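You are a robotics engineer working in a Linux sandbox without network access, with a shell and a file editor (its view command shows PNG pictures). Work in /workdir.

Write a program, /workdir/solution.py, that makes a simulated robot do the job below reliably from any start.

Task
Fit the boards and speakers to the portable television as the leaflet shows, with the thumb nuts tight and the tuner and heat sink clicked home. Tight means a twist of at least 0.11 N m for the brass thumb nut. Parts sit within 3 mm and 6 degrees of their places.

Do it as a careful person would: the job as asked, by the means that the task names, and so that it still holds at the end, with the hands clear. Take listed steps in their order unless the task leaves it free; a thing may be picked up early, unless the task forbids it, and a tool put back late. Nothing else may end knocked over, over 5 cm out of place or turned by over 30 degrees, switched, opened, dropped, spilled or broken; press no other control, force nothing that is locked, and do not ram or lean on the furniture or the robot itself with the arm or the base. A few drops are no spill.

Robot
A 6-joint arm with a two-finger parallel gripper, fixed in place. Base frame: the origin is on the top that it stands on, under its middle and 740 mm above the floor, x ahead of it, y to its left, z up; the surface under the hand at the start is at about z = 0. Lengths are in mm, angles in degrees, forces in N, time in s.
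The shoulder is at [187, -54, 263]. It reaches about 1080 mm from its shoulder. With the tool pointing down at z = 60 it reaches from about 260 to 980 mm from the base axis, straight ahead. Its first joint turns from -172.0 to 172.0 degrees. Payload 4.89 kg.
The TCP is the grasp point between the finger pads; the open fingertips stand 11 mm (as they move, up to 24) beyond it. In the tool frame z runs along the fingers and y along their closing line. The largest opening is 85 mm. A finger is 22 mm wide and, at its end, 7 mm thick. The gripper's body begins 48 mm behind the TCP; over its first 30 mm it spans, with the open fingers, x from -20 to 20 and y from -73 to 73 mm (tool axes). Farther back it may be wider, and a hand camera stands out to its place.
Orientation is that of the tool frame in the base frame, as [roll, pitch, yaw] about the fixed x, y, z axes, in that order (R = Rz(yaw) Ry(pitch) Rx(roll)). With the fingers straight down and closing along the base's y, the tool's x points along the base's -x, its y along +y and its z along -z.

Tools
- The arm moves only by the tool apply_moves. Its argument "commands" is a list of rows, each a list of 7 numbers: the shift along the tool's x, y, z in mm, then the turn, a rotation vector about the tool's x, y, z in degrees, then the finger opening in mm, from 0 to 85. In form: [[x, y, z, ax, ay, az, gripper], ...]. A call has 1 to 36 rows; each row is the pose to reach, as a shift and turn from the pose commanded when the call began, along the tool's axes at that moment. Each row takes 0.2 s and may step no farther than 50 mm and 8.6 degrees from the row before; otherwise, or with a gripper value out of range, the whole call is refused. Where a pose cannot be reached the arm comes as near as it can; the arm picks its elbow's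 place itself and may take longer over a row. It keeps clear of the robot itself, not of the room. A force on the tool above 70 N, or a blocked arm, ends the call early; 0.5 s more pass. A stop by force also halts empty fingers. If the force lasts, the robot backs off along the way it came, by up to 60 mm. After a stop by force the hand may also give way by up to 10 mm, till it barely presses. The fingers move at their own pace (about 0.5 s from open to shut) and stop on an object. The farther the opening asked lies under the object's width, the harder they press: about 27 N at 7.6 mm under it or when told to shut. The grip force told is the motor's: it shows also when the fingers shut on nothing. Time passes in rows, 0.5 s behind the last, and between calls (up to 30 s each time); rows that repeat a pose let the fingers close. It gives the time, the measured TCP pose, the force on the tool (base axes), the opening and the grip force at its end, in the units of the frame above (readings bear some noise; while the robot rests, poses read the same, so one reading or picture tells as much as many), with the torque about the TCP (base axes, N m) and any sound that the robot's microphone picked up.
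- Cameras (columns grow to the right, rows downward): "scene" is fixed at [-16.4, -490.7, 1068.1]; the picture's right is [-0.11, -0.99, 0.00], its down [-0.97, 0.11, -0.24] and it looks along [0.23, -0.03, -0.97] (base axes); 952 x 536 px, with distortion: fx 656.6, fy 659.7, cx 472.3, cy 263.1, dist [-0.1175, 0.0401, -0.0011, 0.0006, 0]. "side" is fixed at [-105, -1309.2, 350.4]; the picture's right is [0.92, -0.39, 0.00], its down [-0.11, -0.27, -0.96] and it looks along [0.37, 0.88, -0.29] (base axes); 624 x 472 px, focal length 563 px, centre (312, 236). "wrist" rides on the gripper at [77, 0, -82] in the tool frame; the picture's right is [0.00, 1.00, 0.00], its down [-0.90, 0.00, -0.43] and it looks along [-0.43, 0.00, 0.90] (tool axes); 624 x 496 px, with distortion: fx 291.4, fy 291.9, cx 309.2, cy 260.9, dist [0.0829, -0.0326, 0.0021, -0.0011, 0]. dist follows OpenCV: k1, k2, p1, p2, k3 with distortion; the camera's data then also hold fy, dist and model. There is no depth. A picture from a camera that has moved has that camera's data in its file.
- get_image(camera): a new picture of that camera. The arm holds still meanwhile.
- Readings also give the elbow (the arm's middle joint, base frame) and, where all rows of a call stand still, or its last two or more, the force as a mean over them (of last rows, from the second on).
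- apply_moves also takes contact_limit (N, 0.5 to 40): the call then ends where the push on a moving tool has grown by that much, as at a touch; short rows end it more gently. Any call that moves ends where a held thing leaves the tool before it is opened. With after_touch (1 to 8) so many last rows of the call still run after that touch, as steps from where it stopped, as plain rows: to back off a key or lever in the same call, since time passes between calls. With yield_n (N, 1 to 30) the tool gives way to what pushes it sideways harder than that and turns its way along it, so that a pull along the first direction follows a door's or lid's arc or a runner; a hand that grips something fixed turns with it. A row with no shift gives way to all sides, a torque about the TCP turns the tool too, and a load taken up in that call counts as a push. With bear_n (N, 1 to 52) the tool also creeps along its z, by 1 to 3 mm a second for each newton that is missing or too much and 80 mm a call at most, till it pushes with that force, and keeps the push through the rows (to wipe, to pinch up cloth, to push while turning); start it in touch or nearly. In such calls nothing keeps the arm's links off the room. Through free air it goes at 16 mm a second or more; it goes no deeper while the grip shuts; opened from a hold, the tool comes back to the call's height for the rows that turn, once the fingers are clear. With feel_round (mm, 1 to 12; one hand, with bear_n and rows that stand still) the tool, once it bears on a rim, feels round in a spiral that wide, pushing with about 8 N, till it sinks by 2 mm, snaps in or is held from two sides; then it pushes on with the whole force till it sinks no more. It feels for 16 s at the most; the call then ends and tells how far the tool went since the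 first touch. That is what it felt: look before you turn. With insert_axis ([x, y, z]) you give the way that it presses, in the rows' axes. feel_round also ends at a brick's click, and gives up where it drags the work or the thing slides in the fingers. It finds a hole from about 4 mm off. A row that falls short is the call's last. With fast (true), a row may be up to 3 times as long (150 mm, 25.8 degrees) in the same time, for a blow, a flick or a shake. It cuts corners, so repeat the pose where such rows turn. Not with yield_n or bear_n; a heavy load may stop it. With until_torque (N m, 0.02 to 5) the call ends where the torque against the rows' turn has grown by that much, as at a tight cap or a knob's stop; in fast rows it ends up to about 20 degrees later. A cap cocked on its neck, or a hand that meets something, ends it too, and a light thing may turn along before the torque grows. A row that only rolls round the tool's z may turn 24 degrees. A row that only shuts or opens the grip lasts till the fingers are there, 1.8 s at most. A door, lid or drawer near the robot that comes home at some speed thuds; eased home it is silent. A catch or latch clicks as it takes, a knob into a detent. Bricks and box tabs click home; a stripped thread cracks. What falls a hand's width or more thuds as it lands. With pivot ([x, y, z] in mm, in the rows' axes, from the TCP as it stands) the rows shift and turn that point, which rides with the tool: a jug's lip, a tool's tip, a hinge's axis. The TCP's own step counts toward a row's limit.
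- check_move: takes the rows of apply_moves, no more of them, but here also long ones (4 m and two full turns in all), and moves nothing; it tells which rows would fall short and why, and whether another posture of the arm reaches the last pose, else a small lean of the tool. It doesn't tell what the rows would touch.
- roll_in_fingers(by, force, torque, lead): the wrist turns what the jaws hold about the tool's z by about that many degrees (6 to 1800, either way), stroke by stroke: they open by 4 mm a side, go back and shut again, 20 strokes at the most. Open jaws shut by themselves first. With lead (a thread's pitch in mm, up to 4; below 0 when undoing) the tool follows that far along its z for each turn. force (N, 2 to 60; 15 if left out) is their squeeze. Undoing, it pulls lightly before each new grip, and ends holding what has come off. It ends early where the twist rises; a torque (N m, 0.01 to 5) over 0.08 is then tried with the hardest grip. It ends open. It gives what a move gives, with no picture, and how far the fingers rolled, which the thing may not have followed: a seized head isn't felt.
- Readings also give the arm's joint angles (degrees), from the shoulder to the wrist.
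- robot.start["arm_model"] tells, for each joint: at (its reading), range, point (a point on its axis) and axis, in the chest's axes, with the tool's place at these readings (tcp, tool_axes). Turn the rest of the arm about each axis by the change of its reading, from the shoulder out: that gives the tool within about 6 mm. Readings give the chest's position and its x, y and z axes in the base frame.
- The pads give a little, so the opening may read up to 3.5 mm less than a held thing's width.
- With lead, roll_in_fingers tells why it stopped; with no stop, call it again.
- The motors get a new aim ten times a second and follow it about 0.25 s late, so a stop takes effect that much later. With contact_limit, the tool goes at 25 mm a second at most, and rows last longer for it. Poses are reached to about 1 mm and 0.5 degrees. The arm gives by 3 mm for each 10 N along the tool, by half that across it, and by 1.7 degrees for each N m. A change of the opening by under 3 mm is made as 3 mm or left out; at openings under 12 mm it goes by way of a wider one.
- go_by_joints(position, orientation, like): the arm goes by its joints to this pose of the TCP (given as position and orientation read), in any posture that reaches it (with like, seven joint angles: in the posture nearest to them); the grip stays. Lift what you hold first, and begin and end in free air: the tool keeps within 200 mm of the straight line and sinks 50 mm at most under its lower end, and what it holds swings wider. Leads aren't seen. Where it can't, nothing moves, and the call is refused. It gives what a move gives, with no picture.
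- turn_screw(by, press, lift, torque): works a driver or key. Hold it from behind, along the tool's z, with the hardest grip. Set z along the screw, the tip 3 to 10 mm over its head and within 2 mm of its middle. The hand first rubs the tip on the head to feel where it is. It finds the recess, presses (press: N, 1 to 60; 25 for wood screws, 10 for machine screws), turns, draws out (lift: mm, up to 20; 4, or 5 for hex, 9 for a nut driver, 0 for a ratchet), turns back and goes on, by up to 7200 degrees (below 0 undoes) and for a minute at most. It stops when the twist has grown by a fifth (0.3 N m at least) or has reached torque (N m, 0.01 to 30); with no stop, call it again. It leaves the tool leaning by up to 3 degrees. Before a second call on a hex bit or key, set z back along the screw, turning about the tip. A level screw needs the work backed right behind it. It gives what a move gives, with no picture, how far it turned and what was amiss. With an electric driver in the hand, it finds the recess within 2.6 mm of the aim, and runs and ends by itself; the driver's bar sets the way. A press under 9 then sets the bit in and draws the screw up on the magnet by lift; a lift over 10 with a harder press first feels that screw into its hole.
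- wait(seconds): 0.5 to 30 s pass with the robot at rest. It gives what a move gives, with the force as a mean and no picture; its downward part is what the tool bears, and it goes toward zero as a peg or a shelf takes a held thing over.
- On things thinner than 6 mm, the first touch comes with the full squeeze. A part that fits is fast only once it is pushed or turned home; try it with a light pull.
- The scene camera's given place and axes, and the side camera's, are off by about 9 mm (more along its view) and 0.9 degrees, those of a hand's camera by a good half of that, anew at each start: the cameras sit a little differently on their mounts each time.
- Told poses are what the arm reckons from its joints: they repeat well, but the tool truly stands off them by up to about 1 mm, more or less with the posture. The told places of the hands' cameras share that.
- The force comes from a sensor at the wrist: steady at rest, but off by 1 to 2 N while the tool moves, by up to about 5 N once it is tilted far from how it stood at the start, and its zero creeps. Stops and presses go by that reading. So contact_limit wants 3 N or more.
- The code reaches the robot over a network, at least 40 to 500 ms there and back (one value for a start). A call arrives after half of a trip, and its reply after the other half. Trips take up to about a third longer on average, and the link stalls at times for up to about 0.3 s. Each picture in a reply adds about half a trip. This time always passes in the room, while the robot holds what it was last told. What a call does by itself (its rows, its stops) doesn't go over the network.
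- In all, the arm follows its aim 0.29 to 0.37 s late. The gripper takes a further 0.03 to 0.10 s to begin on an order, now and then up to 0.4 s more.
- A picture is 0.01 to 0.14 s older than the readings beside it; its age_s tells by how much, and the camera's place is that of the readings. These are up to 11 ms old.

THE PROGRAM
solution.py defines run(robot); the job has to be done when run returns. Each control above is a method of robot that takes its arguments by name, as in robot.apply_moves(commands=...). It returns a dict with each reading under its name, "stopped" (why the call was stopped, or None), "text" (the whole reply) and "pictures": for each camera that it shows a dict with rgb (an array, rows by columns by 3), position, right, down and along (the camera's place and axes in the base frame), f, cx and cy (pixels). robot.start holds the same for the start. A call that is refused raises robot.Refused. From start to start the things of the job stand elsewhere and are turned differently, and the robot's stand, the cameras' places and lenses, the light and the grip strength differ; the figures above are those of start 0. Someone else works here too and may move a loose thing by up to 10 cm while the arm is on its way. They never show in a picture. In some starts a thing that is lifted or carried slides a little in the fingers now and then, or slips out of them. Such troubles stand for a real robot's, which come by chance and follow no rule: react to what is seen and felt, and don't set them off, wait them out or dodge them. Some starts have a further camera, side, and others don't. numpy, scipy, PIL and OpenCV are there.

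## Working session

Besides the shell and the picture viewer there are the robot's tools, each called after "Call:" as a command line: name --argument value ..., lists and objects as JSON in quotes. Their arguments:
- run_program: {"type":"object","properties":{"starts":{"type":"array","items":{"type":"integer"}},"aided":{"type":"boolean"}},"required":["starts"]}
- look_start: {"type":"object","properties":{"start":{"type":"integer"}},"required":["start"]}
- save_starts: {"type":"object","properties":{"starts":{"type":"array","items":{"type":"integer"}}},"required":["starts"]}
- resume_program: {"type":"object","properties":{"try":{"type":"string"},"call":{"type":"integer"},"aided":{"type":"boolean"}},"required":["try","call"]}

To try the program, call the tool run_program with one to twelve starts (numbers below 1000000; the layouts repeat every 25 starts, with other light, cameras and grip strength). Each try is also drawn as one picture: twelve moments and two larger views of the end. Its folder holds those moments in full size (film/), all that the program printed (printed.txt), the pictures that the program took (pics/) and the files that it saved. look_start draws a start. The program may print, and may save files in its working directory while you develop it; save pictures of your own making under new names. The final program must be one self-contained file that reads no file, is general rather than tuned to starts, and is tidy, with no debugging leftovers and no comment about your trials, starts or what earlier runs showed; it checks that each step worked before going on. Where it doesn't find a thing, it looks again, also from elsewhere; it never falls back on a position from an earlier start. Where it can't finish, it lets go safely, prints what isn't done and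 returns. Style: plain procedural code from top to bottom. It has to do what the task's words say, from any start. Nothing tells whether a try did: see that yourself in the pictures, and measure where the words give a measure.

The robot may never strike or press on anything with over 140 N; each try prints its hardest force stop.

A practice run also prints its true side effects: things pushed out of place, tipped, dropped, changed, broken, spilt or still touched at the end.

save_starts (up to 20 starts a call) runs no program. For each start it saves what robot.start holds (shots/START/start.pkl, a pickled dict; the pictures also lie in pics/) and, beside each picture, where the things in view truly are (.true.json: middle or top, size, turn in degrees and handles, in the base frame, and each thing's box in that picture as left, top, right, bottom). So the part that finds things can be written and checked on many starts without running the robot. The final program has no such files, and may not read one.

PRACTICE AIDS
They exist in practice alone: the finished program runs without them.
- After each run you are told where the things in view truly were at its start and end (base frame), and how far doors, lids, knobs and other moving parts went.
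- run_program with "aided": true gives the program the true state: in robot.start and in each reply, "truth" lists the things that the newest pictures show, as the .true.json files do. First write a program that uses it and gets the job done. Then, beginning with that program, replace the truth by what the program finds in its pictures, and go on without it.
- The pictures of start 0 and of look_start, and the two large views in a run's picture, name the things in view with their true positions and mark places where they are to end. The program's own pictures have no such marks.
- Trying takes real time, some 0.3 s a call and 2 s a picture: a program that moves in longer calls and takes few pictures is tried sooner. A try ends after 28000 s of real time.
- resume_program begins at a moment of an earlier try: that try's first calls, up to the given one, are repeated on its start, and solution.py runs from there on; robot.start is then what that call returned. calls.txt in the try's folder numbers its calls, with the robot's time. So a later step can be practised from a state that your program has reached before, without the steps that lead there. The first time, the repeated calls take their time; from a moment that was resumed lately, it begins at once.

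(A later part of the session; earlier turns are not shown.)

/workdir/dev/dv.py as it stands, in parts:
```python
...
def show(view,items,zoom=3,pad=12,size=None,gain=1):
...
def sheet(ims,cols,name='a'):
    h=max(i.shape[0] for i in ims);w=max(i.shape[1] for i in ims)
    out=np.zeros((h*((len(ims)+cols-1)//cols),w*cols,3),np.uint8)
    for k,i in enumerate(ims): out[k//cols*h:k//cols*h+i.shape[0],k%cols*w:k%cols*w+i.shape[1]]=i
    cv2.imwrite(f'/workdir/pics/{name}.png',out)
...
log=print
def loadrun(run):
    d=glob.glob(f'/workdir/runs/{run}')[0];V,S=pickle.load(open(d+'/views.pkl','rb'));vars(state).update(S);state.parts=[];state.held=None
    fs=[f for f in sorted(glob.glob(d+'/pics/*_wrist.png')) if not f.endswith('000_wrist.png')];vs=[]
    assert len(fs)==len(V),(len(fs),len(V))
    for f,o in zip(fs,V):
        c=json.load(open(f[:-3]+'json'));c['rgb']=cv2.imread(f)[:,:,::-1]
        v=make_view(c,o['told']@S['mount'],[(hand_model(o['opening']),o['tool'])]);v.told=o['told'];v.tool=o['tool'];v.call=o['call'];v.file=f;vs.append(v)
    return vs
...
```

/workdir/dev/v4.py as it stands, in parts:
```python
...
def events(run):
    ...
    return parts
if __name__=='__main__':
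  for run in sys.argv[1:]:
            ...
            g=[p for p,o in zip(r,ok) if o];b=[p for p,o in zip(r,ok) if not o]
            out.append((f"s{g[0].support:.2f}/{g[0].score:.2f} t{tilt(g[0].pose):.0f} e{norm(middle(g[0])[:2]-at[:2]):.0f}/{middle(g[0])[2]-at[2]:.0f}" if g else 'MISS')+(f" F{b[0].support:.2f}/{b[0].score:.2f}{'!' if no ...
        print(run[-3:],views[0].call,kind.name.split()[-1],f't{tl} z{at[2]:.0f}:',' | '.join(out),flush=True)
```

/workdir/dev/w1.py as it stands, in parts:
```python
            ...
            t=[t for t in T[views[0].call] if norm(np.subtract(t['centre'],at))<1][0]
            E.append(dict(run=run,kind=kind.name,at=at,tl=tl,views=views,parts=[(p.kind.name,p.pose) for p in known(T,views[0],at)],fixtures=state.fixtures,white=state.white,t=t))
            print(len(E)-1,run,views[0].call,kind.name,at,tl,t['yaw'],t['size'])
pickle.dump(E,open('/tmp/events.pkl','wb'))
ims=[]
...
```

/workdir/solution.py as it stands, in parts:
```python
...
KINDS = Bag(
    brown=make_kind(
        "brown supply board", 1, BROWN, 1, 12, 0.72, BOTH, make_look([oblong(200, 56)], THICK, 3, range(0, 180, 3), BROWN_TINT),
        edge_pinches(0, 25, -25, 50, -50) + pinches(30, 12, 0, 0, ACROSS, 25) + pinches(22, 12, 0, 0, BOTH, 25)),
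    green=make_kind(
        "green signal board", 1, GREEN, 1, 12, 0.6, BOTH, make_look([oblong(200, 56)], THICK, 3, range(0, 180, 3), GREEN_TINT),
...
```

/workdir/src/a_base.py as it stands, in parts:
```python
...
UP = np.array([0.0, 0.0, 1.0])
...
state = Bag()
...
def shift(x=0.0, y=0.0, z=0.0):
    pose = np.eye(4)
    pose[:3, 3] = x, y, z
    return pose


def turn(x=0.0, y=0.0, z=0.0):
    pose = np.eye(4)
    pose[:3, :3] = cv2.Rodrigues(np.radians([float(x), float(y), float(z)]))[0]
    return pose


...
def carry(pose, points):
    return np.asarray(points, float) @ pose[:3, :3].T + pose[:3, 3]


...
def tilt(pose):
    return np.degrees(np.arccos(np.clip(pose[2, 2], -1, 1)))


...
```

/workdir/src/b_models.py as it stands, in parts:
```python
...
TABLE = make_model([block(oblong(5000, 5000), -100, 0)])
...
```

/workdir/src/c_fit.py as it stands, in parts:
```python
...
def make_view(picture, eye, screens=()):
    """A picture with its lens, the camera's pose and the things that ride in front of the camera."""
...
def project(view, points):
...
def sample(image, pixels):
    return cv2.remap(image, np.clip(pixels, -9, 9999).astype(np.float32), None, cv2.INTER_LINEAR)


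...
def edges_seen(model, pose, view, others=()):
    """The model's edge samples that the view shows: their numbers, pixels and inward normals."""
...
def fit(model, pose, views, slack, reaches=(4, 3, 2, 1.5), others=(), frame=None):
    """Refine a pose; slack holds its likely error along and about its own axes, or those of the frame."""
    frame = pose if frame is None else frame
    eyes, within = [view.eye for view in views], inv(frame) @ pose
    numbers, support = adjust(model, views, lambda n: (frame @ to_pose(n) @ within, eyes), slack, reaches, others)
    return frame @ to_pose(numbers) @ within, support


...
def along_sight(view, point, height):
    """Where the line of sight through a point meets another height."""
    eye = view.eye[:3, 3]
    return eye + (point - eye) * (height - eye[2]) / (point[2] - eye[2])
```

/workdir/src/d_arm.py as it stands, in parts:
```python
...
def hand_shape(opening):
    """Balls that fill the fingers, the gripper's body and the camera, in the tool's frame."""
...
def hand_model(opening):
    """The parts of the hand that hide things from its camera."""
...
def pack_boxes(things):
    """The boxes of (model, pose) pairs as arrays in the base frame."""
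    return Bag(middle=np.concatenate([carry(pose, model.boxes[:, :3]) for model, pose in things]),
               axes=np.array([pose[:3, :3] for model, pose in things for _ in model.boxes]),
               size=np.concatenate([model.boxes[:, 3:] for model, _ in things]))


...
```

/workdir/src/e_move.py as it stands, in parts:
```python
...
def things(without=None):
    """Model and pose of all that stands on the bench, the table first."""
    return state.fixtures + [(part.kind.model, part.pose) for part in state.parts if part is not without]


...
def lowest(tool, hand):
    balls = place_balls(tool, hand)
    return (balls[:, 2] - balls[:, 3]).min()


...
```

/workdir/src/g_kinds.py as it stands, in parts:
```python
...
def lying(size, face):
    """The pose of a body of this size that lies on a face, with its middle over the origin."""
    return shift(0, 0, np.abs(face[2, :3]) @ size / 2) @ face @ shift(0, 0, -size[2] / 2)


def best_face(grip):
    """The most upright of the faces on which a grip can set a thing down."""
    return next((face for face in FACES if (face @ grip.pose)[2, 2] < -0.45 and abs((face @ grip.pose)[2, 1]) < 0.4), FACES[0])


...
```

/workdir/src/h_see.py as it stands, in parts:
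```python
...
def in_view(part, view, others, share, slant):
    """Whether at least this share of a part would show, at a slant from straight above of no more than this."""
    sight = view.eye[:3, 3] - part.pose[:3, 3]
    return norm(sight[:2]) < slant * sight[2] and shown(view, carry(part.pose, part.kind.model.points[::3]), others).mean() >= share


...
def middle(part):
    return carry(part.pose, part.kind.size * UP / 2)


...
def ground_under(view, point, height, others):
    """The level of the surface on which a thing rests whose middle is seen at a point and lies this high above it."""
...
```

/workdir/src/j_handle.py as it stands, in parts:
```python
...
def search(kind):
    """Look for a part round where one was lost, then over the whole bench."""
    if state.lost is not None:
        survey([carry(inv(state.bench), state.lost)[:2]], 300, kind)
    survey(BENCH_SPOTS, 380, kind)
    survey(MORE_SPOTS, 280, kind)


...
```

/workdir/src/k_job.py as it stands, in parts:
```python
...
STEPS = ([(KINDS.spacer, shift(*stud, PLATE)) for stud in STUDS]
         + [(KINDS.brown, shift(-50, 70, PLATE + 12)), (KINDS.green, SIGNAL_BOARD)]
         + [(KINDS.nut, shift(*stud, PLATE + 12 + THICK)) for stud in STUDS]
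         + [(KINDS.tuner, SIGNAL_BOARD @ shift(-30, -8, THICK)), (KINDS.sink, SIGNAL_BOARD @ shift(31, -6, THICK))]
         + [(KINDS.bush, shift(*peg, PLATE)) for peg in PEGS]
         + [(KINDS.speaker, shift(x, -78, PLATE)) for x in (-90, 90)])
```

View /workdir/pics/a.png

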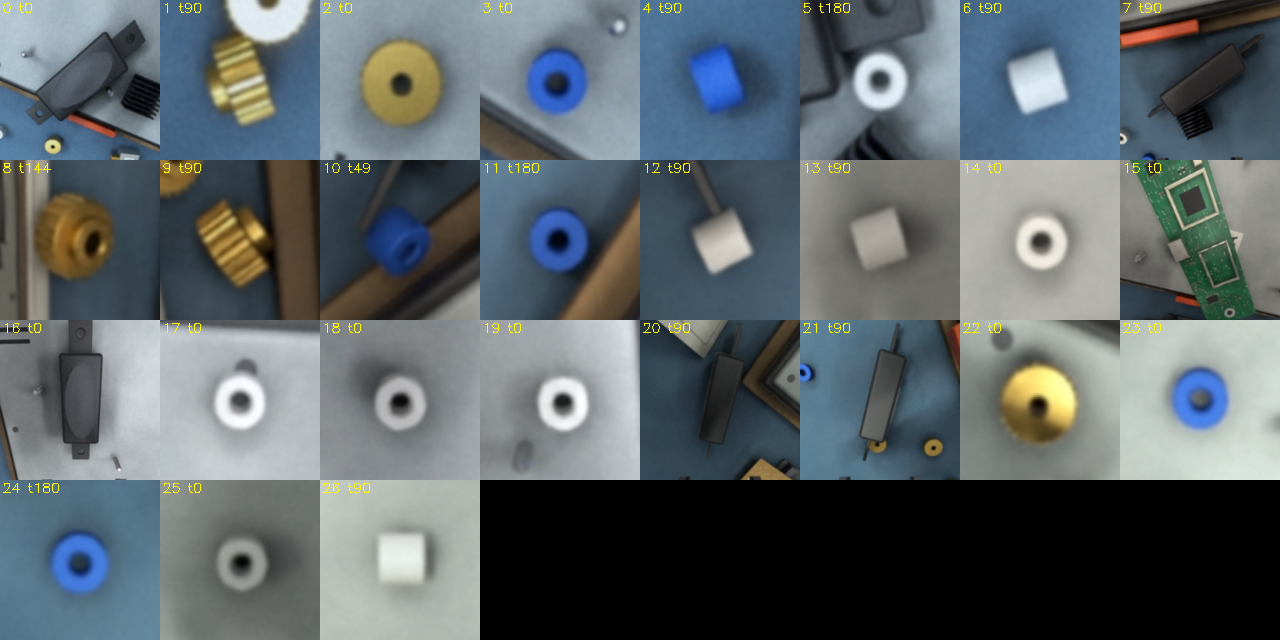

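```bash
cd /workdir && cat > dev/w2.py <<'EOF'
from dv import *
import time
E=pickle.load(open('/tmp/events.pkl','rb'))
K={k.name:k for k in vars(KINDS).values()}
def scan2(model,poses,views,span,step,others=()):
    line=np.arange(-span,span+step/2,step);grid=np.array([(x,y,0) for x in line for y in line])
    grains=[cv2.GaussianBlur(view.grain,(0,0),max(0.6*step*view.focus[0]/norm(poses[0][:3,3]-view.eye[:3,3]),0.3)) for view in views]
    results=[]
    for pose in poses:
        scores=np.zeros(len(grid));tot=0
        for view,grain in zip(views,grains):
            seen,_,normals=edges_seen(model,pose,view,others)
            if len(seen):
                wanted=np.c_[normals[:,0]**2-normals[:,1]**2,2*normals.prod(1)]*model.weight[seen,None]
                found=sample(grain,project(view,carry(pose,model.points[seen])+grid[:,None]))
                scores+=(found*wanted).sum((1,2))
            tot+=model.weight[seen].sum()+PEN*model.weight.sum()
        results.append((scores.max()/tot,shift(*grid[scores.argmax()])@pose))
    return sorted(results,key=lambda r:-r[0])
PEN=float(os.environ.get('PEN',0.15));POW=float(os.environ.get('POW',0.3))
def solve(kind,views,point):
    model=Bag(**{**vars(kind.model),'weight':kind.model.weight**POW})
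    big=kind.radius>30
    ground=ground_under(views[0],point,kind.size[2]/2,things())
    lies=kind.lies if not kind.ring else [turn(y=a) for a in ((0,45,90,135,180) if kind is KINDS.nut else (0,45,90))]
    out=[]
    for lie in lies:
        rest=lying(kind.size,lie);guesses=[]
        for rise in (0,7,14):
            level=carry(rest,kind.size*UP/2)[2]
            place=shift(*along_sight(views[0],point,ground+rise+level)-level*UP)
            guesses+=[place@turn(z=yaw)@rest for yaw in range(0,360 if tilt(lie)%180>1 or not kind.ring else 1,15 if not big else 8)]
        ranked=scan2(model,guesses,views,6+3*big,1.5)
        for _,p in ranked[:2]:
            pose,s=fit(model,p,views,[2,2,3,7,7,5*(not kind.ring)],(4,3,2,1.5) if big else (3,2,1.5))
            out.append((scan2(model,[pose],views,0,0.5)[0][0],s,pose))
    return sorted(out,key=lambda o:-o[0])
if __name__=='__main__':
  ims=[]
  for n,e in enumerate(E):
    kind=K[e['kind']]
    if kind.board: continue
    state.fixtures=e['fixtures'];state.white=e['white'];state.parts=[Bag(kind=K[k],pose=p) for k,p in e['parts']]
    t0=time.time();r=solve(kind,e['views'][1:],e['at']+[2,-2,0])
    print(n,kind.name.split()[-1],'t',e['tl'],'|',' '.join(f"t{tilt(p):.0f}:{a:.2f}/{s:.2f}" for a,s,p in r[:6]),'| e',np.round(middle(Bag(kind=kind,pose=r[0][2]))-e['at']),f'{time.time()-t0:.0f}s')
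    ims.append(show(e['views'][1],[(kind.model,r[0][2])],size=160,pad=6));cv2.putText(ims[-1],f"{n} t{e['tl']}",(2,12),0,.45,(0,255,255),1)
  sheet(ims,8)
EOF
cd dev && python3 w2.py
```

```text
0 speaker t 0 | t0:0.53/0.57 t0:0.53/0.59 t177:0.44/0.59 t178:0.43/0.65 t90:0.26/0.38 t90:0.26/0.38 | e [-0.  0. -1.] 9s
1 nut t 90 | t92:0.28/0.60 t142:0.27/0.44 t91:0.26/0.49 t177:0.25/0.44 t49:0.24/0.45 t178:0.23/0.41 | e [-0.  1.  1.] 2s
2 nut t 0 | t1:0.44/0.67 t2:0.43/0.59 t47:0.31/0.43 t178:0.30/0.41 t47:0.30/0.42 t133:0.29/0.37 | e [-0.  0.  0.] 1s
3 bush t 0 | t2:0.55/0.84 t2:0.55/0.78 t39:0.35/0.46 t43:0.35/0.39 t90:0.30/0.51 t91:0.29/0.40 | e [-0.  0. -0.] 1s
4 bush t 90 | t88:0.40/0.70 t45:0.33/0.47 t96:0.33/0.73 t48:0.32/0.42 t1:0.29/0.36 t0:0.29/0.35 | e [-1.  0. -1.] 1s
5 spacer t 180 | t3:0.57/0.81 t4:0.57/0.84 t33:0.42/0.61 t42:0.34/0.49 t93:0.28/0.31 t92:0.23/0.40 | e [-1.  1.  2.] 1s
6 spacer t 90 | t91:0.46/0.80 t91:0.46/0.79 t2:0.39/0.46 t1:0.37/0.41 t42:0.32/0.48 t47:0.29/0.41 | e [-0.  1. -0.] 1s
7 speaker t 90 | t91:0.47/0.53 t92:0.42/0.59 t179:0.36/0.61 t91:0.35/0.38 t87:0.32/0.51 t173:0.32/0.55 | e [ 1. -1. -1.] 7s
8 nut t 144 | t143:0.42/0.59 t39:0.39/0.62 t41:0.39/0.56 t139:0.39/0.53 t2:0.32/0.41 t2:0.32/0.38 | e [ 1. -1.  1.] 2s
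9 nut t 90 | t86:0.38/0.75 t88:0.34/0.62 t177:0.29/0.45 t136:0.28/0.44 t133:0.28/0.46 t3:0.28/0.44 | e [ 0. -0.  1.] 1s
10 bush t 49 | t45:0.45/0.75 t43:0.43/0.58 t5:0.43/0.53 t3:0.39/0.49 t89:0.25/0.48 t88:0.22/0.34 | e [ 1. -0. -2.] 0s
11 bush t 180 | t5:0.55/0.77 t5:0.54/0.71 t37:0.41/0.45 t36:0.40/0.51 t92:0.22/0.42 t90:0.20/0.34 | e [-1.  0.  0.] 0s
12 spacer t 90 | t94:0.40/0.64 t3:0.39/0.45 t95:0.38/0.59 t1:0.36/0.46 t46:0.30/0.45 t44:0.30/0.33 | e [-0. -0. -1.] 0s
13 spacer t 90 | t89:0.43/0.70 t91:0.40/0.67 t2:0.33/0.49 t2:0.29/0.32 t46:0.26/0.36 t46:0.25/0.34 | e [ 0. -0.  1.] 0s
14 spacer t 0 | t1:0.53/0.77 t1:0.53/0.73 t42:0.33/0.36 t43:0.31/0.38 t92:0.23/0.32 t90:0.21/0.33 | e [-0.  0. -0.] 1s
16 speaker t 0 | t1:0.58/0.63 t0:0.57/0.63 t179:0.51/0.84 t177:0.45/0.73 t89:0.24/0.30 t92:0.24/0.25 | e [ 1.  0. -2.] 10s
17 spacer t 0 | t2:0.54/0.85 t1:0.54/0.85 t37:0.37/0.43 t40:0.32/0.43 t92:0.26/0.48 t88:0.24/0.46 | e [-0.  1.  2.] 0s
18 spacer t 0 | t1:0.54/0.79 t1:0.53/0.70 t36:0.36/0.43 t40:0.35/0.48 t92:0.22/0.35 t93:0.21/0.43 | e [ 0.  0. -0.] 1s
19 spacer t 0 | t1:0.54/0.84 t1:0.54/0.85 t46:0.34/0.43 t42:0.32/0.41 t91:0.24/0.37 t89:0.22/0.35 | e [0. 1. 1.] 1s
20 speaker t 90 | t91:0.44/0.51 t91:0.39/0.48 t90:0.39/0.63 t91:0.28/0.35 t175:0.25/0.46 t178:0.24/0.46 | e [-1. -0. -2.] 7s
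21 speaker t 90 | t91:0.44/0.53 t92:0.41/0.44 t92:0.41/0.39 t92:0.39/0.40 t171:0.27/0.44 t178:0.27/0.43 | e [-1.  0. -7.] 10s
22 nut t 0 | t6:0.47/0.78 t5:0.47/0.69 t48:0.32/0.38 t49:0.31/0.37 t136:0.29/0.34 t136:0.29/0.34 | e [ 0. -0. -0.] 1s
23 bush t 0 | t1:0.56/0.88 t1:0.56/0.88 t46:0.37/0.42 t50:0.35/0.44 t93:0.18/0.40 t93:0.17/0.35 | e [ 1. -0. -1.] 1s
24 bush t 180 | t1:0.54/0.82 t1:0.53/0.71 t36:0.38/0.42 t48:0.34/0.42 t90:0.19/0.34 t92:0.18/0.35 | e [-0.  0. -0.] 0s
25 spacer t 0 | t1:0.54/0.82 t2:0.54/0.81 t40:0.37/0.50 t48:0.34/0.47 t91:0.23/0.30 t88:0.23/0.29 | e [ 0. -0.  0.] 1s
26 spacer t 90 | t93:0.42/0.74 t88:0.41/0.73 t1:0.31/0.44 t47:0.31/0.42 t48:0.30/0.43 t5:0.26/0.28 | e [-0.  0. -1.] 0s
```

View /workdir/pics/a.png

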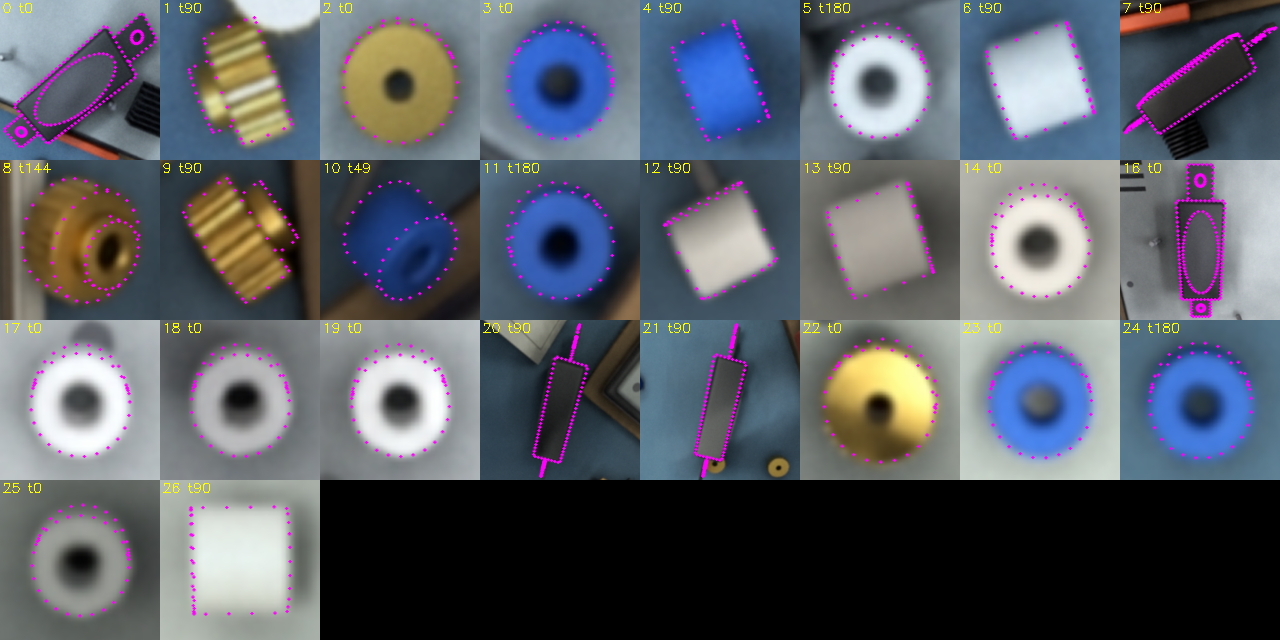

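```bash
cd /workdir/dev && cat > w3.py <<'EOF'
from dv import *
T=pack_boxes([(TABLE,np.eye(4))])
for name,kind in vars(KINDS).items():
    if kind.board: continue
    for fn,face in zip('up y+ y- x+ x- down'.split(),FACES):
        if fn=='up' or kind.ring and fn[0]=='x': continue
        pose=lying(kind.size,face);ok=[]
        for g in kind.grips:
            tool=pose@g.pose
            if tool[2,2]<-0.5 and lowest(tool,np.r_[hand_shape(g.opening),hand_shape(g.width+2)])>0.8: ok.append(g)
        out=[]
        for g in ok[:3]:
            bf=best_face(g);r=lying(kind.size,bf)@g.pose
            out.append(f"c{g.cost:.0f} w{g.width} lean{180-tilt(pose@g.pose):.0f}->{180-tilt(r):.0f} face{tilt(bf):.0f} low{lowest(r,hand_shape(g.release)):.1f}")
        print(name,len(kind.grips),fn,len(ok),' | '.join(out))
EOF
python3 w3.py
cat > w4.py <<'EOF'
from dv import *
import re
import w2
for run in sorted(glob.glob('/workdir/runs/018_*')):
    run=os.path.basename(run);vs={v.call:v for v in loadrun(run)};n=-1;out=[];ab=[]
    for l in open(f'/workdir/runs/{run}/log.txt'):
        m=re.search(r'KEPT (\d+)',l)
        if m: n=int(m[1])
        m=re.search(r'\[(\d+) .*\] seat ',l)
        if m:
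            v=vs[int(m[1])];kind,pl=STEPS[n];model=Bag(**{**vars(kind.model),'weight':kind.model.weight**.3})
            def sc(goal):
                p,s=fit(model,goal,[v],[.5,.5,1,1,1,.5]);return w2.scan2(model,[p],[v],0,.5)[0][0],p[2,3]-goal[2,3]
            a,z=sc(state.tv@pl);out.append(f"{kind.name.split()[-1][:3]}{a:.2f}/{z:.1f}")
            if kind.ring:
                for k,pl in STEPS[n+1:]:
                    if k is kind and in_view(Bag(kind=k,pose=state.tv@pl),v,[],.9,1.3): ab.append(f"{kind.name.split()[-1][:3]}{sc(state.tv@pl)[0]:.2f}")
    print(run[-3:],*out,'| absent',*ab)
EOF
python3 w4.py
```

```text
speaker 920 y+ 328 c22 w34 lean54->36 face0 low9.4 | c28 w34 lean54->36 face0 low9.1 | c28 w34 lean42->48 face0 low9.3
speaker 920 y- 326 c22 w34 lean54->36 face0 low9.4 | c28 w34 lean54->36 face0 low9.1 | c28 w34 lean42->48 face0 low9.3
speaker 920 x+ 186 c53 w74 lean42->48 face0 low17.4 | c58 w74 lean32->58 face0 low17.0 | c59 w74 lean42->48 face0 low16.8
speaker 920 x- 188 c47 w74 lean54->36 face0 low17.7 | c53 w74 lean54->36 face0 low16.9 | c53 w74 lean42->48 face0 low13.1
speaker 920 down 180 c174 w34.0 lean33->57 face90 low23.9 | c174 w34.0 lean33->57 face90 low4.5 | c174 w34.0 lean33->57 face90 low23.9
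tuner 904 y+ 160 c154 w16.000000000000004 lean0->0 face90 low2.3 | c154 w16.000000000000004 lean0->0 face90 low2.3 | c160 w16.000000000000004 lean0->0 face90 low2.2
tuner 904 y- 234 c37 w24 lean54->36 face0 low8.1 | c37 w24 lean54->36 face0 low8.1 | c43 w24 lean54->36 face0 low7.9
tuner 904 x+ 244 c28 w36 lean42->48 face0 low8.3 | c28 w36 lean42->48 face0 low8.3 | c33 w36 lean32->58 face0 low8.1
tuner 904 x- 244 c28 w36 lean42->48 face0 low8.3 | c28 w36 lean42->48 face0 low8.3 | c33 w36 lean32->58 face0 low-13.9
tuner 904 down 92 c174 w36.0 lean33->57 face90 low-1.1 | c174 w36.0 lean33->57 face90 low-20.7 | c174 w36.0 lean33->57 face90 low-1.1
sink 1108 y+ 296 c27 w30 lean54->36 face0 low9.3 | c33 w30 lean54->36 face0 low9.0 | c33 w30 lean42->48 face0 low9.2
sink 1108 y- 294 c33 w30 lean42->48 face0 low9.2 | c38 w30 lean32->58 face0 low9.0 | c39 w30 lean42->48 face0 low9.0
sink 1108 x+ 294 c28 w30 lean42->48 face0 low9.2 | c33 w30 lean32->58 face0 low9.0 | c34 w30 lean42->48 face0 low9.0
sink 1108 x- 296 c22 w30 lean54->36 face0 low9.3 | c28 w30 lean54->36 face0 low9.0 | c28 w30 lean42->48 face0 low9.2
sink 1108 down 168 c174 w30.000000000000004 lean33->57 face90 low1.8 | c174 w30.000000000000004 lean33->57 face90 low-17.3 | c174 w30.000000000000004 lean33->57 face90 low1.8
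nut 526 y+ 170 c33 w19.4 lean32->58 face0 low-14.2 | c39 w19.4 lean32->58 face0 low-14.2 | c84 w19.4 lean33->57 face0 low-24.9
nut 526 y- 170 c33 w19.4 lean32->58 face0 low6.9 | c39 w19.4 lean32->58 face0 low6.8 | c84 w19.4 lean33->57 face0 low-6.4
nut 526 down 168 c174 w19.4 lean33->57 face90 low-3.7 | c174 w19.4 lean33->57 face90 low-22.2 | c174 w19.4 lean33->57 face90 low-3.7
bush 526 y+ 168 c84 w15.0 lean33->57 face0 low-26.9 | c84 w15.0 lean33->57 face0 low-8.5 | c90 w15.0 lean33->57 face0 low-26.9
bush 526 y- 168 c84 w15.0 lean33->57 face0 low-8.5 | c84 w15.0 lean33->57 face0 low-26.9 | c90 w15.0 lean33->57 face0 low-8.5
bush 526 down 168 c174 w15.000000000000002 lean33->57 face90 low-6.0 | c174 w15.000000000000002 lean33->57 face90 low-24.4 | c174 w15.000000000000002 lean33->57 face90 low-6.0
spacer 526 y+ 168 c84 w13.0 lean33->57 face0 low-25.8 | c84 w13.0 lean33->57 face0 low-7.5 | c90 w13.0 lean33->57 face0 low-25.8
spacer 526 y- 168 c84 w13.0 lean33->57 face0 low-7.5 | c84 w13.0 lean33->57 face0 low-25.8 | c90 w13.0 lean33->57 face0 low-7.5
spacer 526 down 168 c174 w13.000000000000002 lean33->57 face90 low-7.0 | c174 w13.000000000000002 lean33->57 face90 low-25.3 | c174 w13.000000000000002 lean33->57 face90 low-7.0
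225 spa0.21/0.7 spa0.27/-0.4 spa0.42/-0.4 | absent spa-0.06 spa0.00Traceback (most recent call last):
  File "/workdir/dev/w4.py", line 5, in <module>
    run=os.path.basename(run);vs={v.call:v for v in loadrun(run)};n=-1;out=[];ab=[]
                                                    ~~~~~~~^^^^^
  File "/workdir/dev/dv.py", line 47, in loadrun
    assert len(fs)==len(V),(len(fs),len(V))
           ^^^^^^^^^^^^^^^
AssertionError: (238, 239)
```

```bash
cd /workdir/dev && ls ../runs/018_start226/pics | grep -v json | tail -4; ls ../runs/018_start226/pics | grep -v json | wc -l; sed -i 's/    assert len(fs)==len(V),(len(fs),len(V))/    if len(fs)!=len(V): print("pics",len(fs),len(V))/' dv.py && sed -i 's/        if m:\n            v=vs/XX/; s/^        if m:$/        if m and int(m[1]) in vs:/' w4.py && python3 w4.py
```

```text
982_wrist.png
988_wrist.png
994_wrist.png
997_wrist.png
242bash:  5360 Killed                     python3 w4.py
```

```bash
cd /workdir/dev && python3 - <<'EOF'
s=open('dv.py').read()
a=s.index('def loadrun');b=s.index("NAMES=")
s=s[:a]+'''class Lazy:
    def __init__(s,run):
        s.d=glob.glob(f'/workdir/runs/{run}')[0];V,S=pickle.load(open(s.d+'/views.pkl','rb'));vars(state).update(S);state.parts=[];state.held=None;s.S=S
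        s.V={o['call']:o for o in V}
        fs=sorted((f for f in glob.glob(s.d+'/pics/*_wrist.png') if not f.endswith('/000_wrist.png')),key=lambda f:int(os.path.basename(f).split('_')[0]))
        if len(fs)!=len(V): print('pics',len(fs),len(V))
        s.F=dict(zip(s.V,fs))
    def __contains__(s,c): return c in s.F
    def __getitem__(s,call):
        f,o=s.F[call],s.V[call];c=json.load(open(f[:-3]+'json'));c['rgb']=cv2.imread(f)[:,:,::-1]
        v=make_view(c,o['told']@s.S['mount'],[(hand_model(o['opening']),o['tool'])]);v.told=o['told'];v.tool=o['tool'];v.call=call;v.file=f;return v
def loadrun(run):
    L=Lazy(run);return [L[c] for c in L.F]
'''+s[b:]
open('dv.py','w').write(s)
s=open('w4.py').read().replace("vs={v.call:v for v in loadrun(run)}","vs=Lazy(run)")
open('w4.py','w').write(s)
EOF
python3 w4.py; free -m; df -h /workdir | tail -1
```

```text
225 spa0.21/0.7 spa0.27/-0.4 spa0.42/-0.4 | absent spa-0.06 spa0.00
226 spa0.27/0.0 spa0.12/-0.1 spa0.24/-0.3 spa0.18/-0.3 boa0.61/-0.6 boa0.69/-0.3 nut0.42/-0.7 nut0.43/-0.4 nut0.45/-0.2 nut0.47/-0.4 tun0.59/-0.2 sin0.49/0.1 | absent nut0.00 nut0.06 nut-0.01 nut0.05
227 spa0.36/-0.2 spa0.21/-0.3 spa0.13/-0.0 spa0.36/-0.6 boa0.61/-0.5 boa0.66/-0.1 nut0.40/-0.6 nut0.44/-0.4 | absent spa-0.07 spa-0.06 spa-0.10 nut0.03
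228 spa0.24/-0.1 spa0.27/0.1 | absent spa-0.06 spa-0.05 spa-0.04
229 spa0.32/0.6 spa0.34/0.2 spa0.18/0.0 spa0.31/0.0 boa0.58/-0.6 boa0.65/0.1 nut0.06/0.1 nut0.39/-0.4 | absent spa-0.07 spa0.10 nut0.04 nut0.10
230 spa0.28/-0.8 spa0.23/-0.5 spa0.27/-0.4 spa0.30/-0.6 boa0.59/-0.0 boa0.66/-0.7 nut0.44/0.2 nut-0.02/0.1 nut0.45/-0.2 | absent spa-0.03 spa-0.07
231 | absent
232 spa0.33/-0.2 spa0.24/-0.2 spa0.33/0.0 spa0.27/-0.1 boa0.62/-0.4 boa0.67/0.2 nut0.34/-0.3 nut0.40/-0.5 nut0.47/-0.3 nut0.45/-0.2 tun0.60/-0.2 | absent spa0.04 spa-0.06 nut0.02 nut0.04 nut0.05
               total        used        free      shared  buff/cache   available
Mem:            3984         414        2737          13        1054        3570
Swap:              0           0           0
/dev/vda        252G  3.4G   78G   5% /
```

```bash
cd /workdir && cp -r src bak/src_0410 && cat dev/v3.py dev/u5.py dev/u9.py dev/fake.py && python3 -c "
import json,glob
for f in sorted(glob.glob('shots/12/pics/*.true.json')):
    print(f,[(t['name'],t.get('centre'),t.get('yaw')) for t in json.load(open(f))['things'] if 'spacer' not in t['name'] and 'nut' not in t['name'] and 'bush' not in t['name']])
"
```

```text
from dv import *
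import time
_d=detour;N=[0]
def detour(*a):
    N[0]+=1;t=time.time();r=_d(*a);print(f' detour {time.time()-t:.1f}s rows {r and len(r)}',end=';');return r
for run in sys.argv[1:]:
    loadstate(run,0);t0=time.time();tool=state.tv@shift(0,0,200)@DOWN@turn(z=1);side=1;state.joints=joints_for(tool,1);print(run,end=' ')
    for n,(kind,place) in enumerate(STEPS):
        goal=state.tv@place
        if loose(kind):
            part=min(loose(kind),key=lambda p:apart(p.pose,goal));plan=make_plan(part,goal)
            if not plan: print('NOPLAN',n,end=' ');continue
            if plan.grip.cost>20: print(f'[{n} grip {plan.grip.cost:.0f}]',end=' ')
            if plan.pick.side!=side:
                side=plan.pick.side;tool=shift(60,0)@turn(z=-70)@shift(400,0,240)@DOWN@turn(z=1)
            hand=np.r_[hand_shape(50),hand_shape(plan.grip.opening)]
            if not find_route(tool,plan.pick.pose@shift(0,0,-APPROACH),side,hand,obstacles()): print('NOWAY pick',n,end=' ')
            forget(part);hand=np.r_[hand_shape(plan.grip.width),load_shape(kind.model,plan.grip.pose)];tool=plan.pick.pose
            if plan.place.side!=side:
                side=plan.place.side;tool=shift(60,0)@turn(z=-70)@shift(400,0,240)@DOWN@turn(z=1)
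            g=shift(0,0,kind.entry+HOVER)@plan.place.pose
            if not find_route(tool,g,side,hand,obstacles()): print('NOWAY place',n,end=' ')
            tool=g;state.joints=plan.place.joints
        state.fixtures.append((kind.model,goal))
    print(f'{time.time()-t0:.0f}s',flush=True)
exec(open('/workdir/dev/dv.py').read())
import time
rows=[];KN={k.name:n for n,k in vars(KINDS).items()}
for run in sorted(glob.glob('/workdir/runs/01[456]*')):
    n=int(run[-3:])
    if n in(111,121): continue
    vs=loadrun(run.split('/')[-1]);T=truth(n);t0=time.time()
    if '016' in run:
        p,s=fit_leaflet(vs[5]);place_room(state.tv,p)
    for v in vs[-5:]:
        old=list(state.parts);take_stock(v)
        for q in state.parts:
            if any(q is o for o in old): continue
            k=KN[q.kind.name];p=q.pose
            d=[(norm(t[1][:2]-p[:2,3]),t) for t in T if t[0]==k];e,t=min(d,key=lambda a:a[0],default=(999,None))
            rows.append((k,n,v.call,q.score,q.support,e,carry(inv(state.tv),p[:3,3]),heading(p),tilt(p),t,norm(p[:3,3]-v.eye[:3,3]),p,v.file))
    print(n,round(time.time()-t0),{n:sum(p.kind is k for p in state.parts)-k.count for n,k in vars(KINDS).items() if sum(p.kind is k for p in state.parts)!=k.count})
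pickle.dump(rows,open('/tmp/rows.pkl','wb'))
for k in KN.values():
    good=np.array([(r[3],r[4],r[5]) for r in rows if r[0]==k and r[5]<6]).reshape(-1,3);bad=np.array([(r[3],r[4]) for r in rows if r[0]==k and r[5]>=6])
    print(k,len(good),len(bad),*[np.percentile(good[:,j],[0,5,50,100]) for j in range(3) if len(good)])
from overlay import tvpose
exec(open('/workdir/dev/dv.py').read())
import time,sys
rows=pickle.load(open('/tmp/rows.pkl','rb'))
G=shift(50,-2,46)
JOBS=[('spacer',shift(*a,PLATE)) for a in STUDS]+[('brown',shift(-50,70,46)),('green',G)]+[('nut',shift(*a,47.6)) for a in STUDS]+[('sink',G@shift(31,-6,THICK)),('tuner',G@shift(-30,-8,THICK))]+[('bush',shift(*a,PLATE)) for a in PEGS]+[('speaker',shift(x,-78,PLATE)) for x in(-90,90)]
for L in map(int,sys.argv[1:]):
    o,R=tvpose(L);tv=np.eye(4);tv[:3,:3]=R;tv[:3,3]=o;state.fixtures=[(TABLE,np.eye(4)),(STAND,np.eye(4))];place_room(tv,tv@shift(*{2:(9,164),3:(-2,172),9:(-52,161),18:(-92,169),22:(-19,153),11:(14,155),21:(-3,161),4:(0,172),10:(0,173),14:(0,172),19:(-7,165),0:(22,148)}.get(L,(0,172)))@LEAN)
    state.parts=[];state.joints=joints_for(tv@shift(0,0,200)@DOWN@turn(z=1),1);t0=time.time();out=[]
    mine=[r for r in rows if r[1]%25==L]
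    for k,c,yaw,tl in truth(L):
        if k in('tuner','sink'): continue
        p=shift(*c[:2],{'brown':c[2]-12.2,'green':c[2]-7}.get(k,0))@turn(z=yaw)
        m=[r for r in mine if r[0]==k]
        if k in('brown','green') and m: p=min(m,key=lambda r:r[-3])[-2]
        elif tl: out.append(f'({k} tilt {tl} unknown)')
        state.parts.append(Bag(kind=getattr(KINDS,k),pose=p))
    for k in('tuner','sink'):
        m=[r for r in mine if r[0]==k]
        if m: state.parts.append(Bag(kind=getattr(KINDS,k),pose=m[0][-2]))
    for k,place in JOBS:
        kind=getattr(KINDS,k);c=[p for p in state.parts if p.kind is kind];goal=tv@place
        if c:
            part=min(c,key=lambda p:apart(p.pose,goal));t=time.time();plan=make_plan(part,goal)
            if plan is None: out.append(f'NO {k} {part.pose[:2,3].round()}')
            else:
                if plan.goal is not goal or plan.grip.cost>12 or plan.pick.cost+plan.place.cost>12: out.append(f"{k}{'*STAGE' if plan.goal is not goal else ''} g{plan.grip.cost:.0f} p{plan.pick.cost:.0f}/{plan.place.cost:.0f} {time.time()-t:.0f}s")
                state.joints=plan.place.joints
            state.parts=[p for p in state.parts if p is not part]
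        state.fixtures.append((kind.model,goal))
    print(L,f'{time.time()-t0:.0f}s',out,flush=True)
# kinematic stand-in for offline checks of the planner
class Fake:
    class Refused(Exception): pass
    def __init__(s,start):
        s.start=start;s.T=shift(*start['position']);s.T[:3,:3]=Rotation.from_euler('xyz',start['orientation'],degrees=True).as_matrix();s.T0=s.T.copy();s.side=1;s.t=0;s.g=85;s.flips=0
    def reply(s):
        q=joints_for(s.T,s.side);assert q is not None,'unreachable'
        return dict(position=list(s.T[:3,3]),orientation=list(Rotation.from_matrix(s.T[:3,:3]).as_euler('xyz',degrees=True)),t=s.t,stopped=None,text='',contact_force=[0,0,0],ft_torque=[0,0,0],opening=s.g,finger_force=0,**{'joint angles':list(np.insert(q,2,0))})
    def apply_moves(s,commands,**k):
        assert len(commands)<=36;last=np.eye(4)
        for r in commands:
            p=to_pose(r);d=to_row(inv(last)@p);assert norm(d[:3])<=50 and (norm(d[3:])<=8.6 or norm(d[:5])<.01 and abs(d[5])<24.01),d;last=p
        s.T=s.T@last;s.t+=.2*len(commands)+.7;s.g=commands[-1][6];return s.reply()
    def check_move(s,commands): return {'would fall short':[],'text':''}
    def go_by_joints(s,position,orientation,like):
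        s.T=shift(*position);s.T[:3,:3]=Rotation.from_euler('xyz',orientation,degrees=True).as_matrix();s.side=int(np.sign(like[5]));s.t+=10;s.flips+=1;return s.reply()
    def get_image(s,camera):
        c=dict(s.start['pictures']['wrist']);E=s.T@inv(s.T0)@camera_pose(c);c['right'],c['down'],c['along'],c['position']=E[:3].T;return {'pictures':{'wrist':c}}
shots/12/pics/000_scene.true.json [('slim speaker', [993.0, -448.0, 12.0], -144.0), ('slim speaker', [405.0, -432.0, 12.0], 176.0), ('brown supply board', [970.0, -282.0, 28.0], -90.0), ('green signal board', [1060.0, -282.0, 23.0], -90.0)]
shots/12/pics/000_side.true.json [('slim speaker', [993.0, -448.0, 12.0], -144.0), ('slim speaker', [405.0, -432.0, 12.0], 176.0), ('brown supply board', [970.0, -282.0, 28.0], -90.0), ('green signal board', [1060.0, -282.0, 23.0], -90.0)]
shots/12/pics/000_wrist.true.json [('slim speaker', [993.0, -448.0, 12.0], -144.0), ('slim speaker', [405.0, -432.0, 12.0], 176.0), ('brown supply board', [970.0, -282.0, 28.0], -90.0), ('green signal board', [1060.0, -282.0, 23.0], -90.0)]
```

```bash
cd /workdir/runs && grep -h -B6 "MISSED" 020_start250/log.txt 020_start267/log.txt 018_start232/log.txt | cut -c1-190; tail -12 020_start262/log.txt | cut -c1-200; grep -h BLOCKED 018*/log.txt | tr '\n' ' '
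```

```text
[108 168] DROP brass thumb nut fast [ 368.37 -581.75   98.07]
[111 170] LANDED brass thumb nut fast [262.0, -791.0, 9.0] tilt 90 roll 235
[122 190] look brass thumb nut [ 382.51 -846.06    0.      0.      0.  ] 0.93 grip 0.0 20 cost 9.25 1
[123 190] hover [ 382.64 -846.11    0.   -105.      0.  ] 0.79
[125 194] lower [ 0.36 -0.11  0.01] [0.0, 0.0, 0.5]  None
[127 195] grip 10.9 0.1 [-0.5, 0.3, 0.4] [-0.52 -0.1   0.    0.    0.    0.  ] 0.36
[127 195] MISSED
--
[96 161] grip 34.1 30.7 [0.2, -1.8, 1.3] [ 0.61  0.02  0.    0.    0.   -0.24] 0.6
[97 165] DROP slim speaker slow [ 256.33 -644.16   99.38]
[100 166] LANDED slim speaker slow [257.0, -649.0, 24.0] tilt 90 roll 5
[111 183] look brass thumb nut [ 297.22 -676.37    0.      0.      0.  ] 0.83 grip 0.0 20 cost 22.63 1
[112 183] hover [ 297.44 -676.19    0.    -75.      0.  ] 0.82
[114 185] lower [ 0.03 -0.02 26.2 ] [-0.2, -1.6, 1.4] stopped in row 3: the force on None
[114 185] MISSED
--
[103 175] seat [ 0.04 -0.14  0.04  0.34  0.08 -0.  ] 0.83
[103 175] KEPT 3
[108 185] look white spacer [  63.64 -721.84    0.      0.      0.  ] 0.96 grip 0.0 13 cost 7.96 1
[109 185] hover [  64.17 -721.79    0.   -135.      0.  ] 0.97
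[111 189] lower [-0.05  0.29  0.19] [0.0, 0.0, 0.8]  None
[113 190] grip 4.1 0.1 [0.0, -0.3, 0.6] [0. 0. 0. 0. 0. 0.] 0.0
[113 190] MISSED
[256 421] grip 12.9 19.9 [-0.4, 1.5, 0.1] [-0.29  0.27  0.    0.    0.    0.  ] 0.6
[257 427] DROP white spacer slow [ 682.43 -243.98  103.61]
[260 429] LANDED white spacer slow [658.0, -227.0, 40.0] tilt 0 roll 30
[271 449] look green signal board [1060.74 -281.29   15.41  -89.89    0.91] 0.87 grip 68.0 17.5 cost 69.22 1
[272 449] hover [1060.41 -281.71   16.27  -89.92    0.98] 0.88
[274 454] lower [-0.7   0.32  0.27] [1.5, 1.8, 5.0]  None
[276 455] grip 17.9 22.4 [1.8, 1.9, 5.2] [ 0.01 -0.36 -0.18  0.94  0.33  0.2 ] 0.76
[276 455] Traceback (most recent call last):
  File "solution.py", line 1338, in run
    st=min(options,key=lambda s:s.cost+effort(s.joints,state.joints))
ValueError: min() iterable argument is empty

[67 111] BLOCKED 20.15 [71 116] BLOCKED 19.72 [75 121] BLOCKED 19.45 [79 126] BLOCKED 19.71 [55 105] BLOCKED 19.33 [59 110] BLOCKED 17.51 [63 116] BLOCKED 18.32 [67 122] BLOCKED 19.27 [128 229] BLOCKED 20.3 [132 235] BLOCKED 18.91 [136 240] BLOCKED 19.54 [140 246] BLOCKED 19.99 [165 291] BLOCKED 19.34 [169 296] BLOCKED 19.11 [173 302] BLOCKED 19.18 [177 308] BLOCKED 18.87 [202 352] BLOCKED 19.65 [206 358] BLOCKED 19.49 [210 363] BLOCKED 19.66 [214 369] BLOCKED 19.75 [257 444] BLOCKED 19.74 [261 450] BLOCKED 19.75 [265 455] BLOCKED 19.7 [269 461] BLOCKED 19.5 [294 505] BLOCKED 19.47 [298 510] BLOCKED 19.86 [302 516] BLOCKED 19.61 [306 521] BLOCKED 19.77 [331 567] BLOCKED 19.77 [335 572] BLOCKED 19.94 [339 578] BLOCKED 19.81 [343 584] BLOCKED 19.82 [368 628] BLOCKED 22.38 [372 634] BLOCKED 22.22 [608 1633] BLOCKED 15.0 [612 1638] BLOCKED 15.16 [616 1644] BLOCKED 15.1 [620 1649] BLOCKED 14.78 [645 1696] BLOCKED 15.16 [649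 1702] BLOCKED 14.65 [653 1708] BLOCKED 14.79 [657 1713] BLOCKED 14.63 [682 1759] BLOCKED 15.25 [686 1765] BLOCKED 15.11 [690 1770] BLOCKED 14.94 [694 1776] BLOCKED 14.86 [719 1822] BLOCKED 15.95 [723 1827] BLOCKED 16.13 [727 1833] BLOCKED 15.54 [731 1838] BLOCKED 15.83 [756 1884] BLOCKED 14.29 [760 1890] BLOCKED 14.34 [764 1895] BLOCKED 14.18 [768 1901] BLOCKED 14.0 [793 1947] BLOCKED 14.9 [797 1952] BLOCKED 15.0 [801 1958] BLOCKED 14.81 [805 1964] BLOCKED 14.7 [830 2012] BLOCKED 15.69 [834 2017] BLOCKED 15.52 [838 2023] BLOCKED 15.63 [842 2028] BLOCKED 15.9 [867 2073] BLOCKED 14.19 [871 2079] BLOCKED 13.99 [875 2085] BLOCKED 14.21 [879 2090] BLOCKED 14.18 [904 2137] BLOCKED 15.11 [908 2142] BLOCKED 15.04 [912 2148] BLOCKED 14.83 [916 2153] BLOCKED 14.88 [941 2200] BLOCKED 17.48 [945 2205] BLOCKED 16.89 [949 2211] BLOCKED 16.18 [953 2216] BLOCKED 16.78 [67 126] BLOCKED 19.77 [71 132] BLOCKED 19.62 [75 137] BLOCKED 19.65 [79 143] BLOCKED 19.99 [104 189] BLOCKED 18.9 [108 194] BLOCKED 20.16 [112 200] BLOCKED 19.81 [116 205] BLOCKED 19.96 [141 250] BLOCKED 20.41 [145 255] BLOCKED 20.06 [149 261] BLOCKED 20.26 [153 266] BLOCKED 19.97 [196 345] BLOCKED 20.1 [200 351] BLOCKED 20.06 [204 356] BLOCKED 20.25 [208 361] BLOCKED 20.52 [233 406] BLOCKED 19.45 [237 412] BLOCKED 19.6 [241 417] BLOCKED 19.26 [245 423] BLOCKED 19.35 [288 496] BLOCKED 19.19 [292 501] BLOCKED 19.14 [296 507] BLOCKED 18.9 [300 512] BLOCKED 19.3 [67 125] BLOCKED 19.67 [71 130] BLOCKED 19.53 [75 136] BLOCKED 19.56 [79 141] BLOCKED 19.5 [122 219] BLOCKED 19.14 [126 224] BLOCKED 18.9 [130 230] BLOCKED 18.74 [134 235] BLOCKED 18.79 [103 183] BLOCKED 19.31 [107 188] BLOCKED 19.56 [111 194] BLOCKED 19.32 [115 199] BLOCKED 19.34 [140 243] BLOCKED 19.14 [144 248] BLOCKED 19.06 [148 253] BLOCKED 19.88 [152 258] BLOCKED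 18.98 [177 302] BLOCKED 19.35 [181 307] BLOCKED 19.49 [185 312] BLOCKED 19.16 [189 317] BLOCKED 19.36 [67 122] BLOCKED 19.05 [71 127] BLOCKED 19.03 [75 132] BLOCKED 19.18 [79 137] BLOCKED 19.14 [143 235] BLOCKED 20.19 [147 240] BLOCKED 20.05 [151 245] BLOCKED 20.13 [155 250] BLOCKED 20.19 [183 293] BLOCKED 20.41 [187 298] BLOCKED 20.4 [191 303] BLOCKED 20.41 [195 308] BLOCKED 20.59 [223 350] BLOCKED 20.34 [227 355] BLOCKED 20.69 [231 360] BLOCKED 20.35 [235 364] BLOCKED 20.38 [49 99] BLOCKED 19.65 [53 105] BLOCKED 19.77 [57 110] BLOCKED 19.73 [61 116] BLOCKED 19.83 
```

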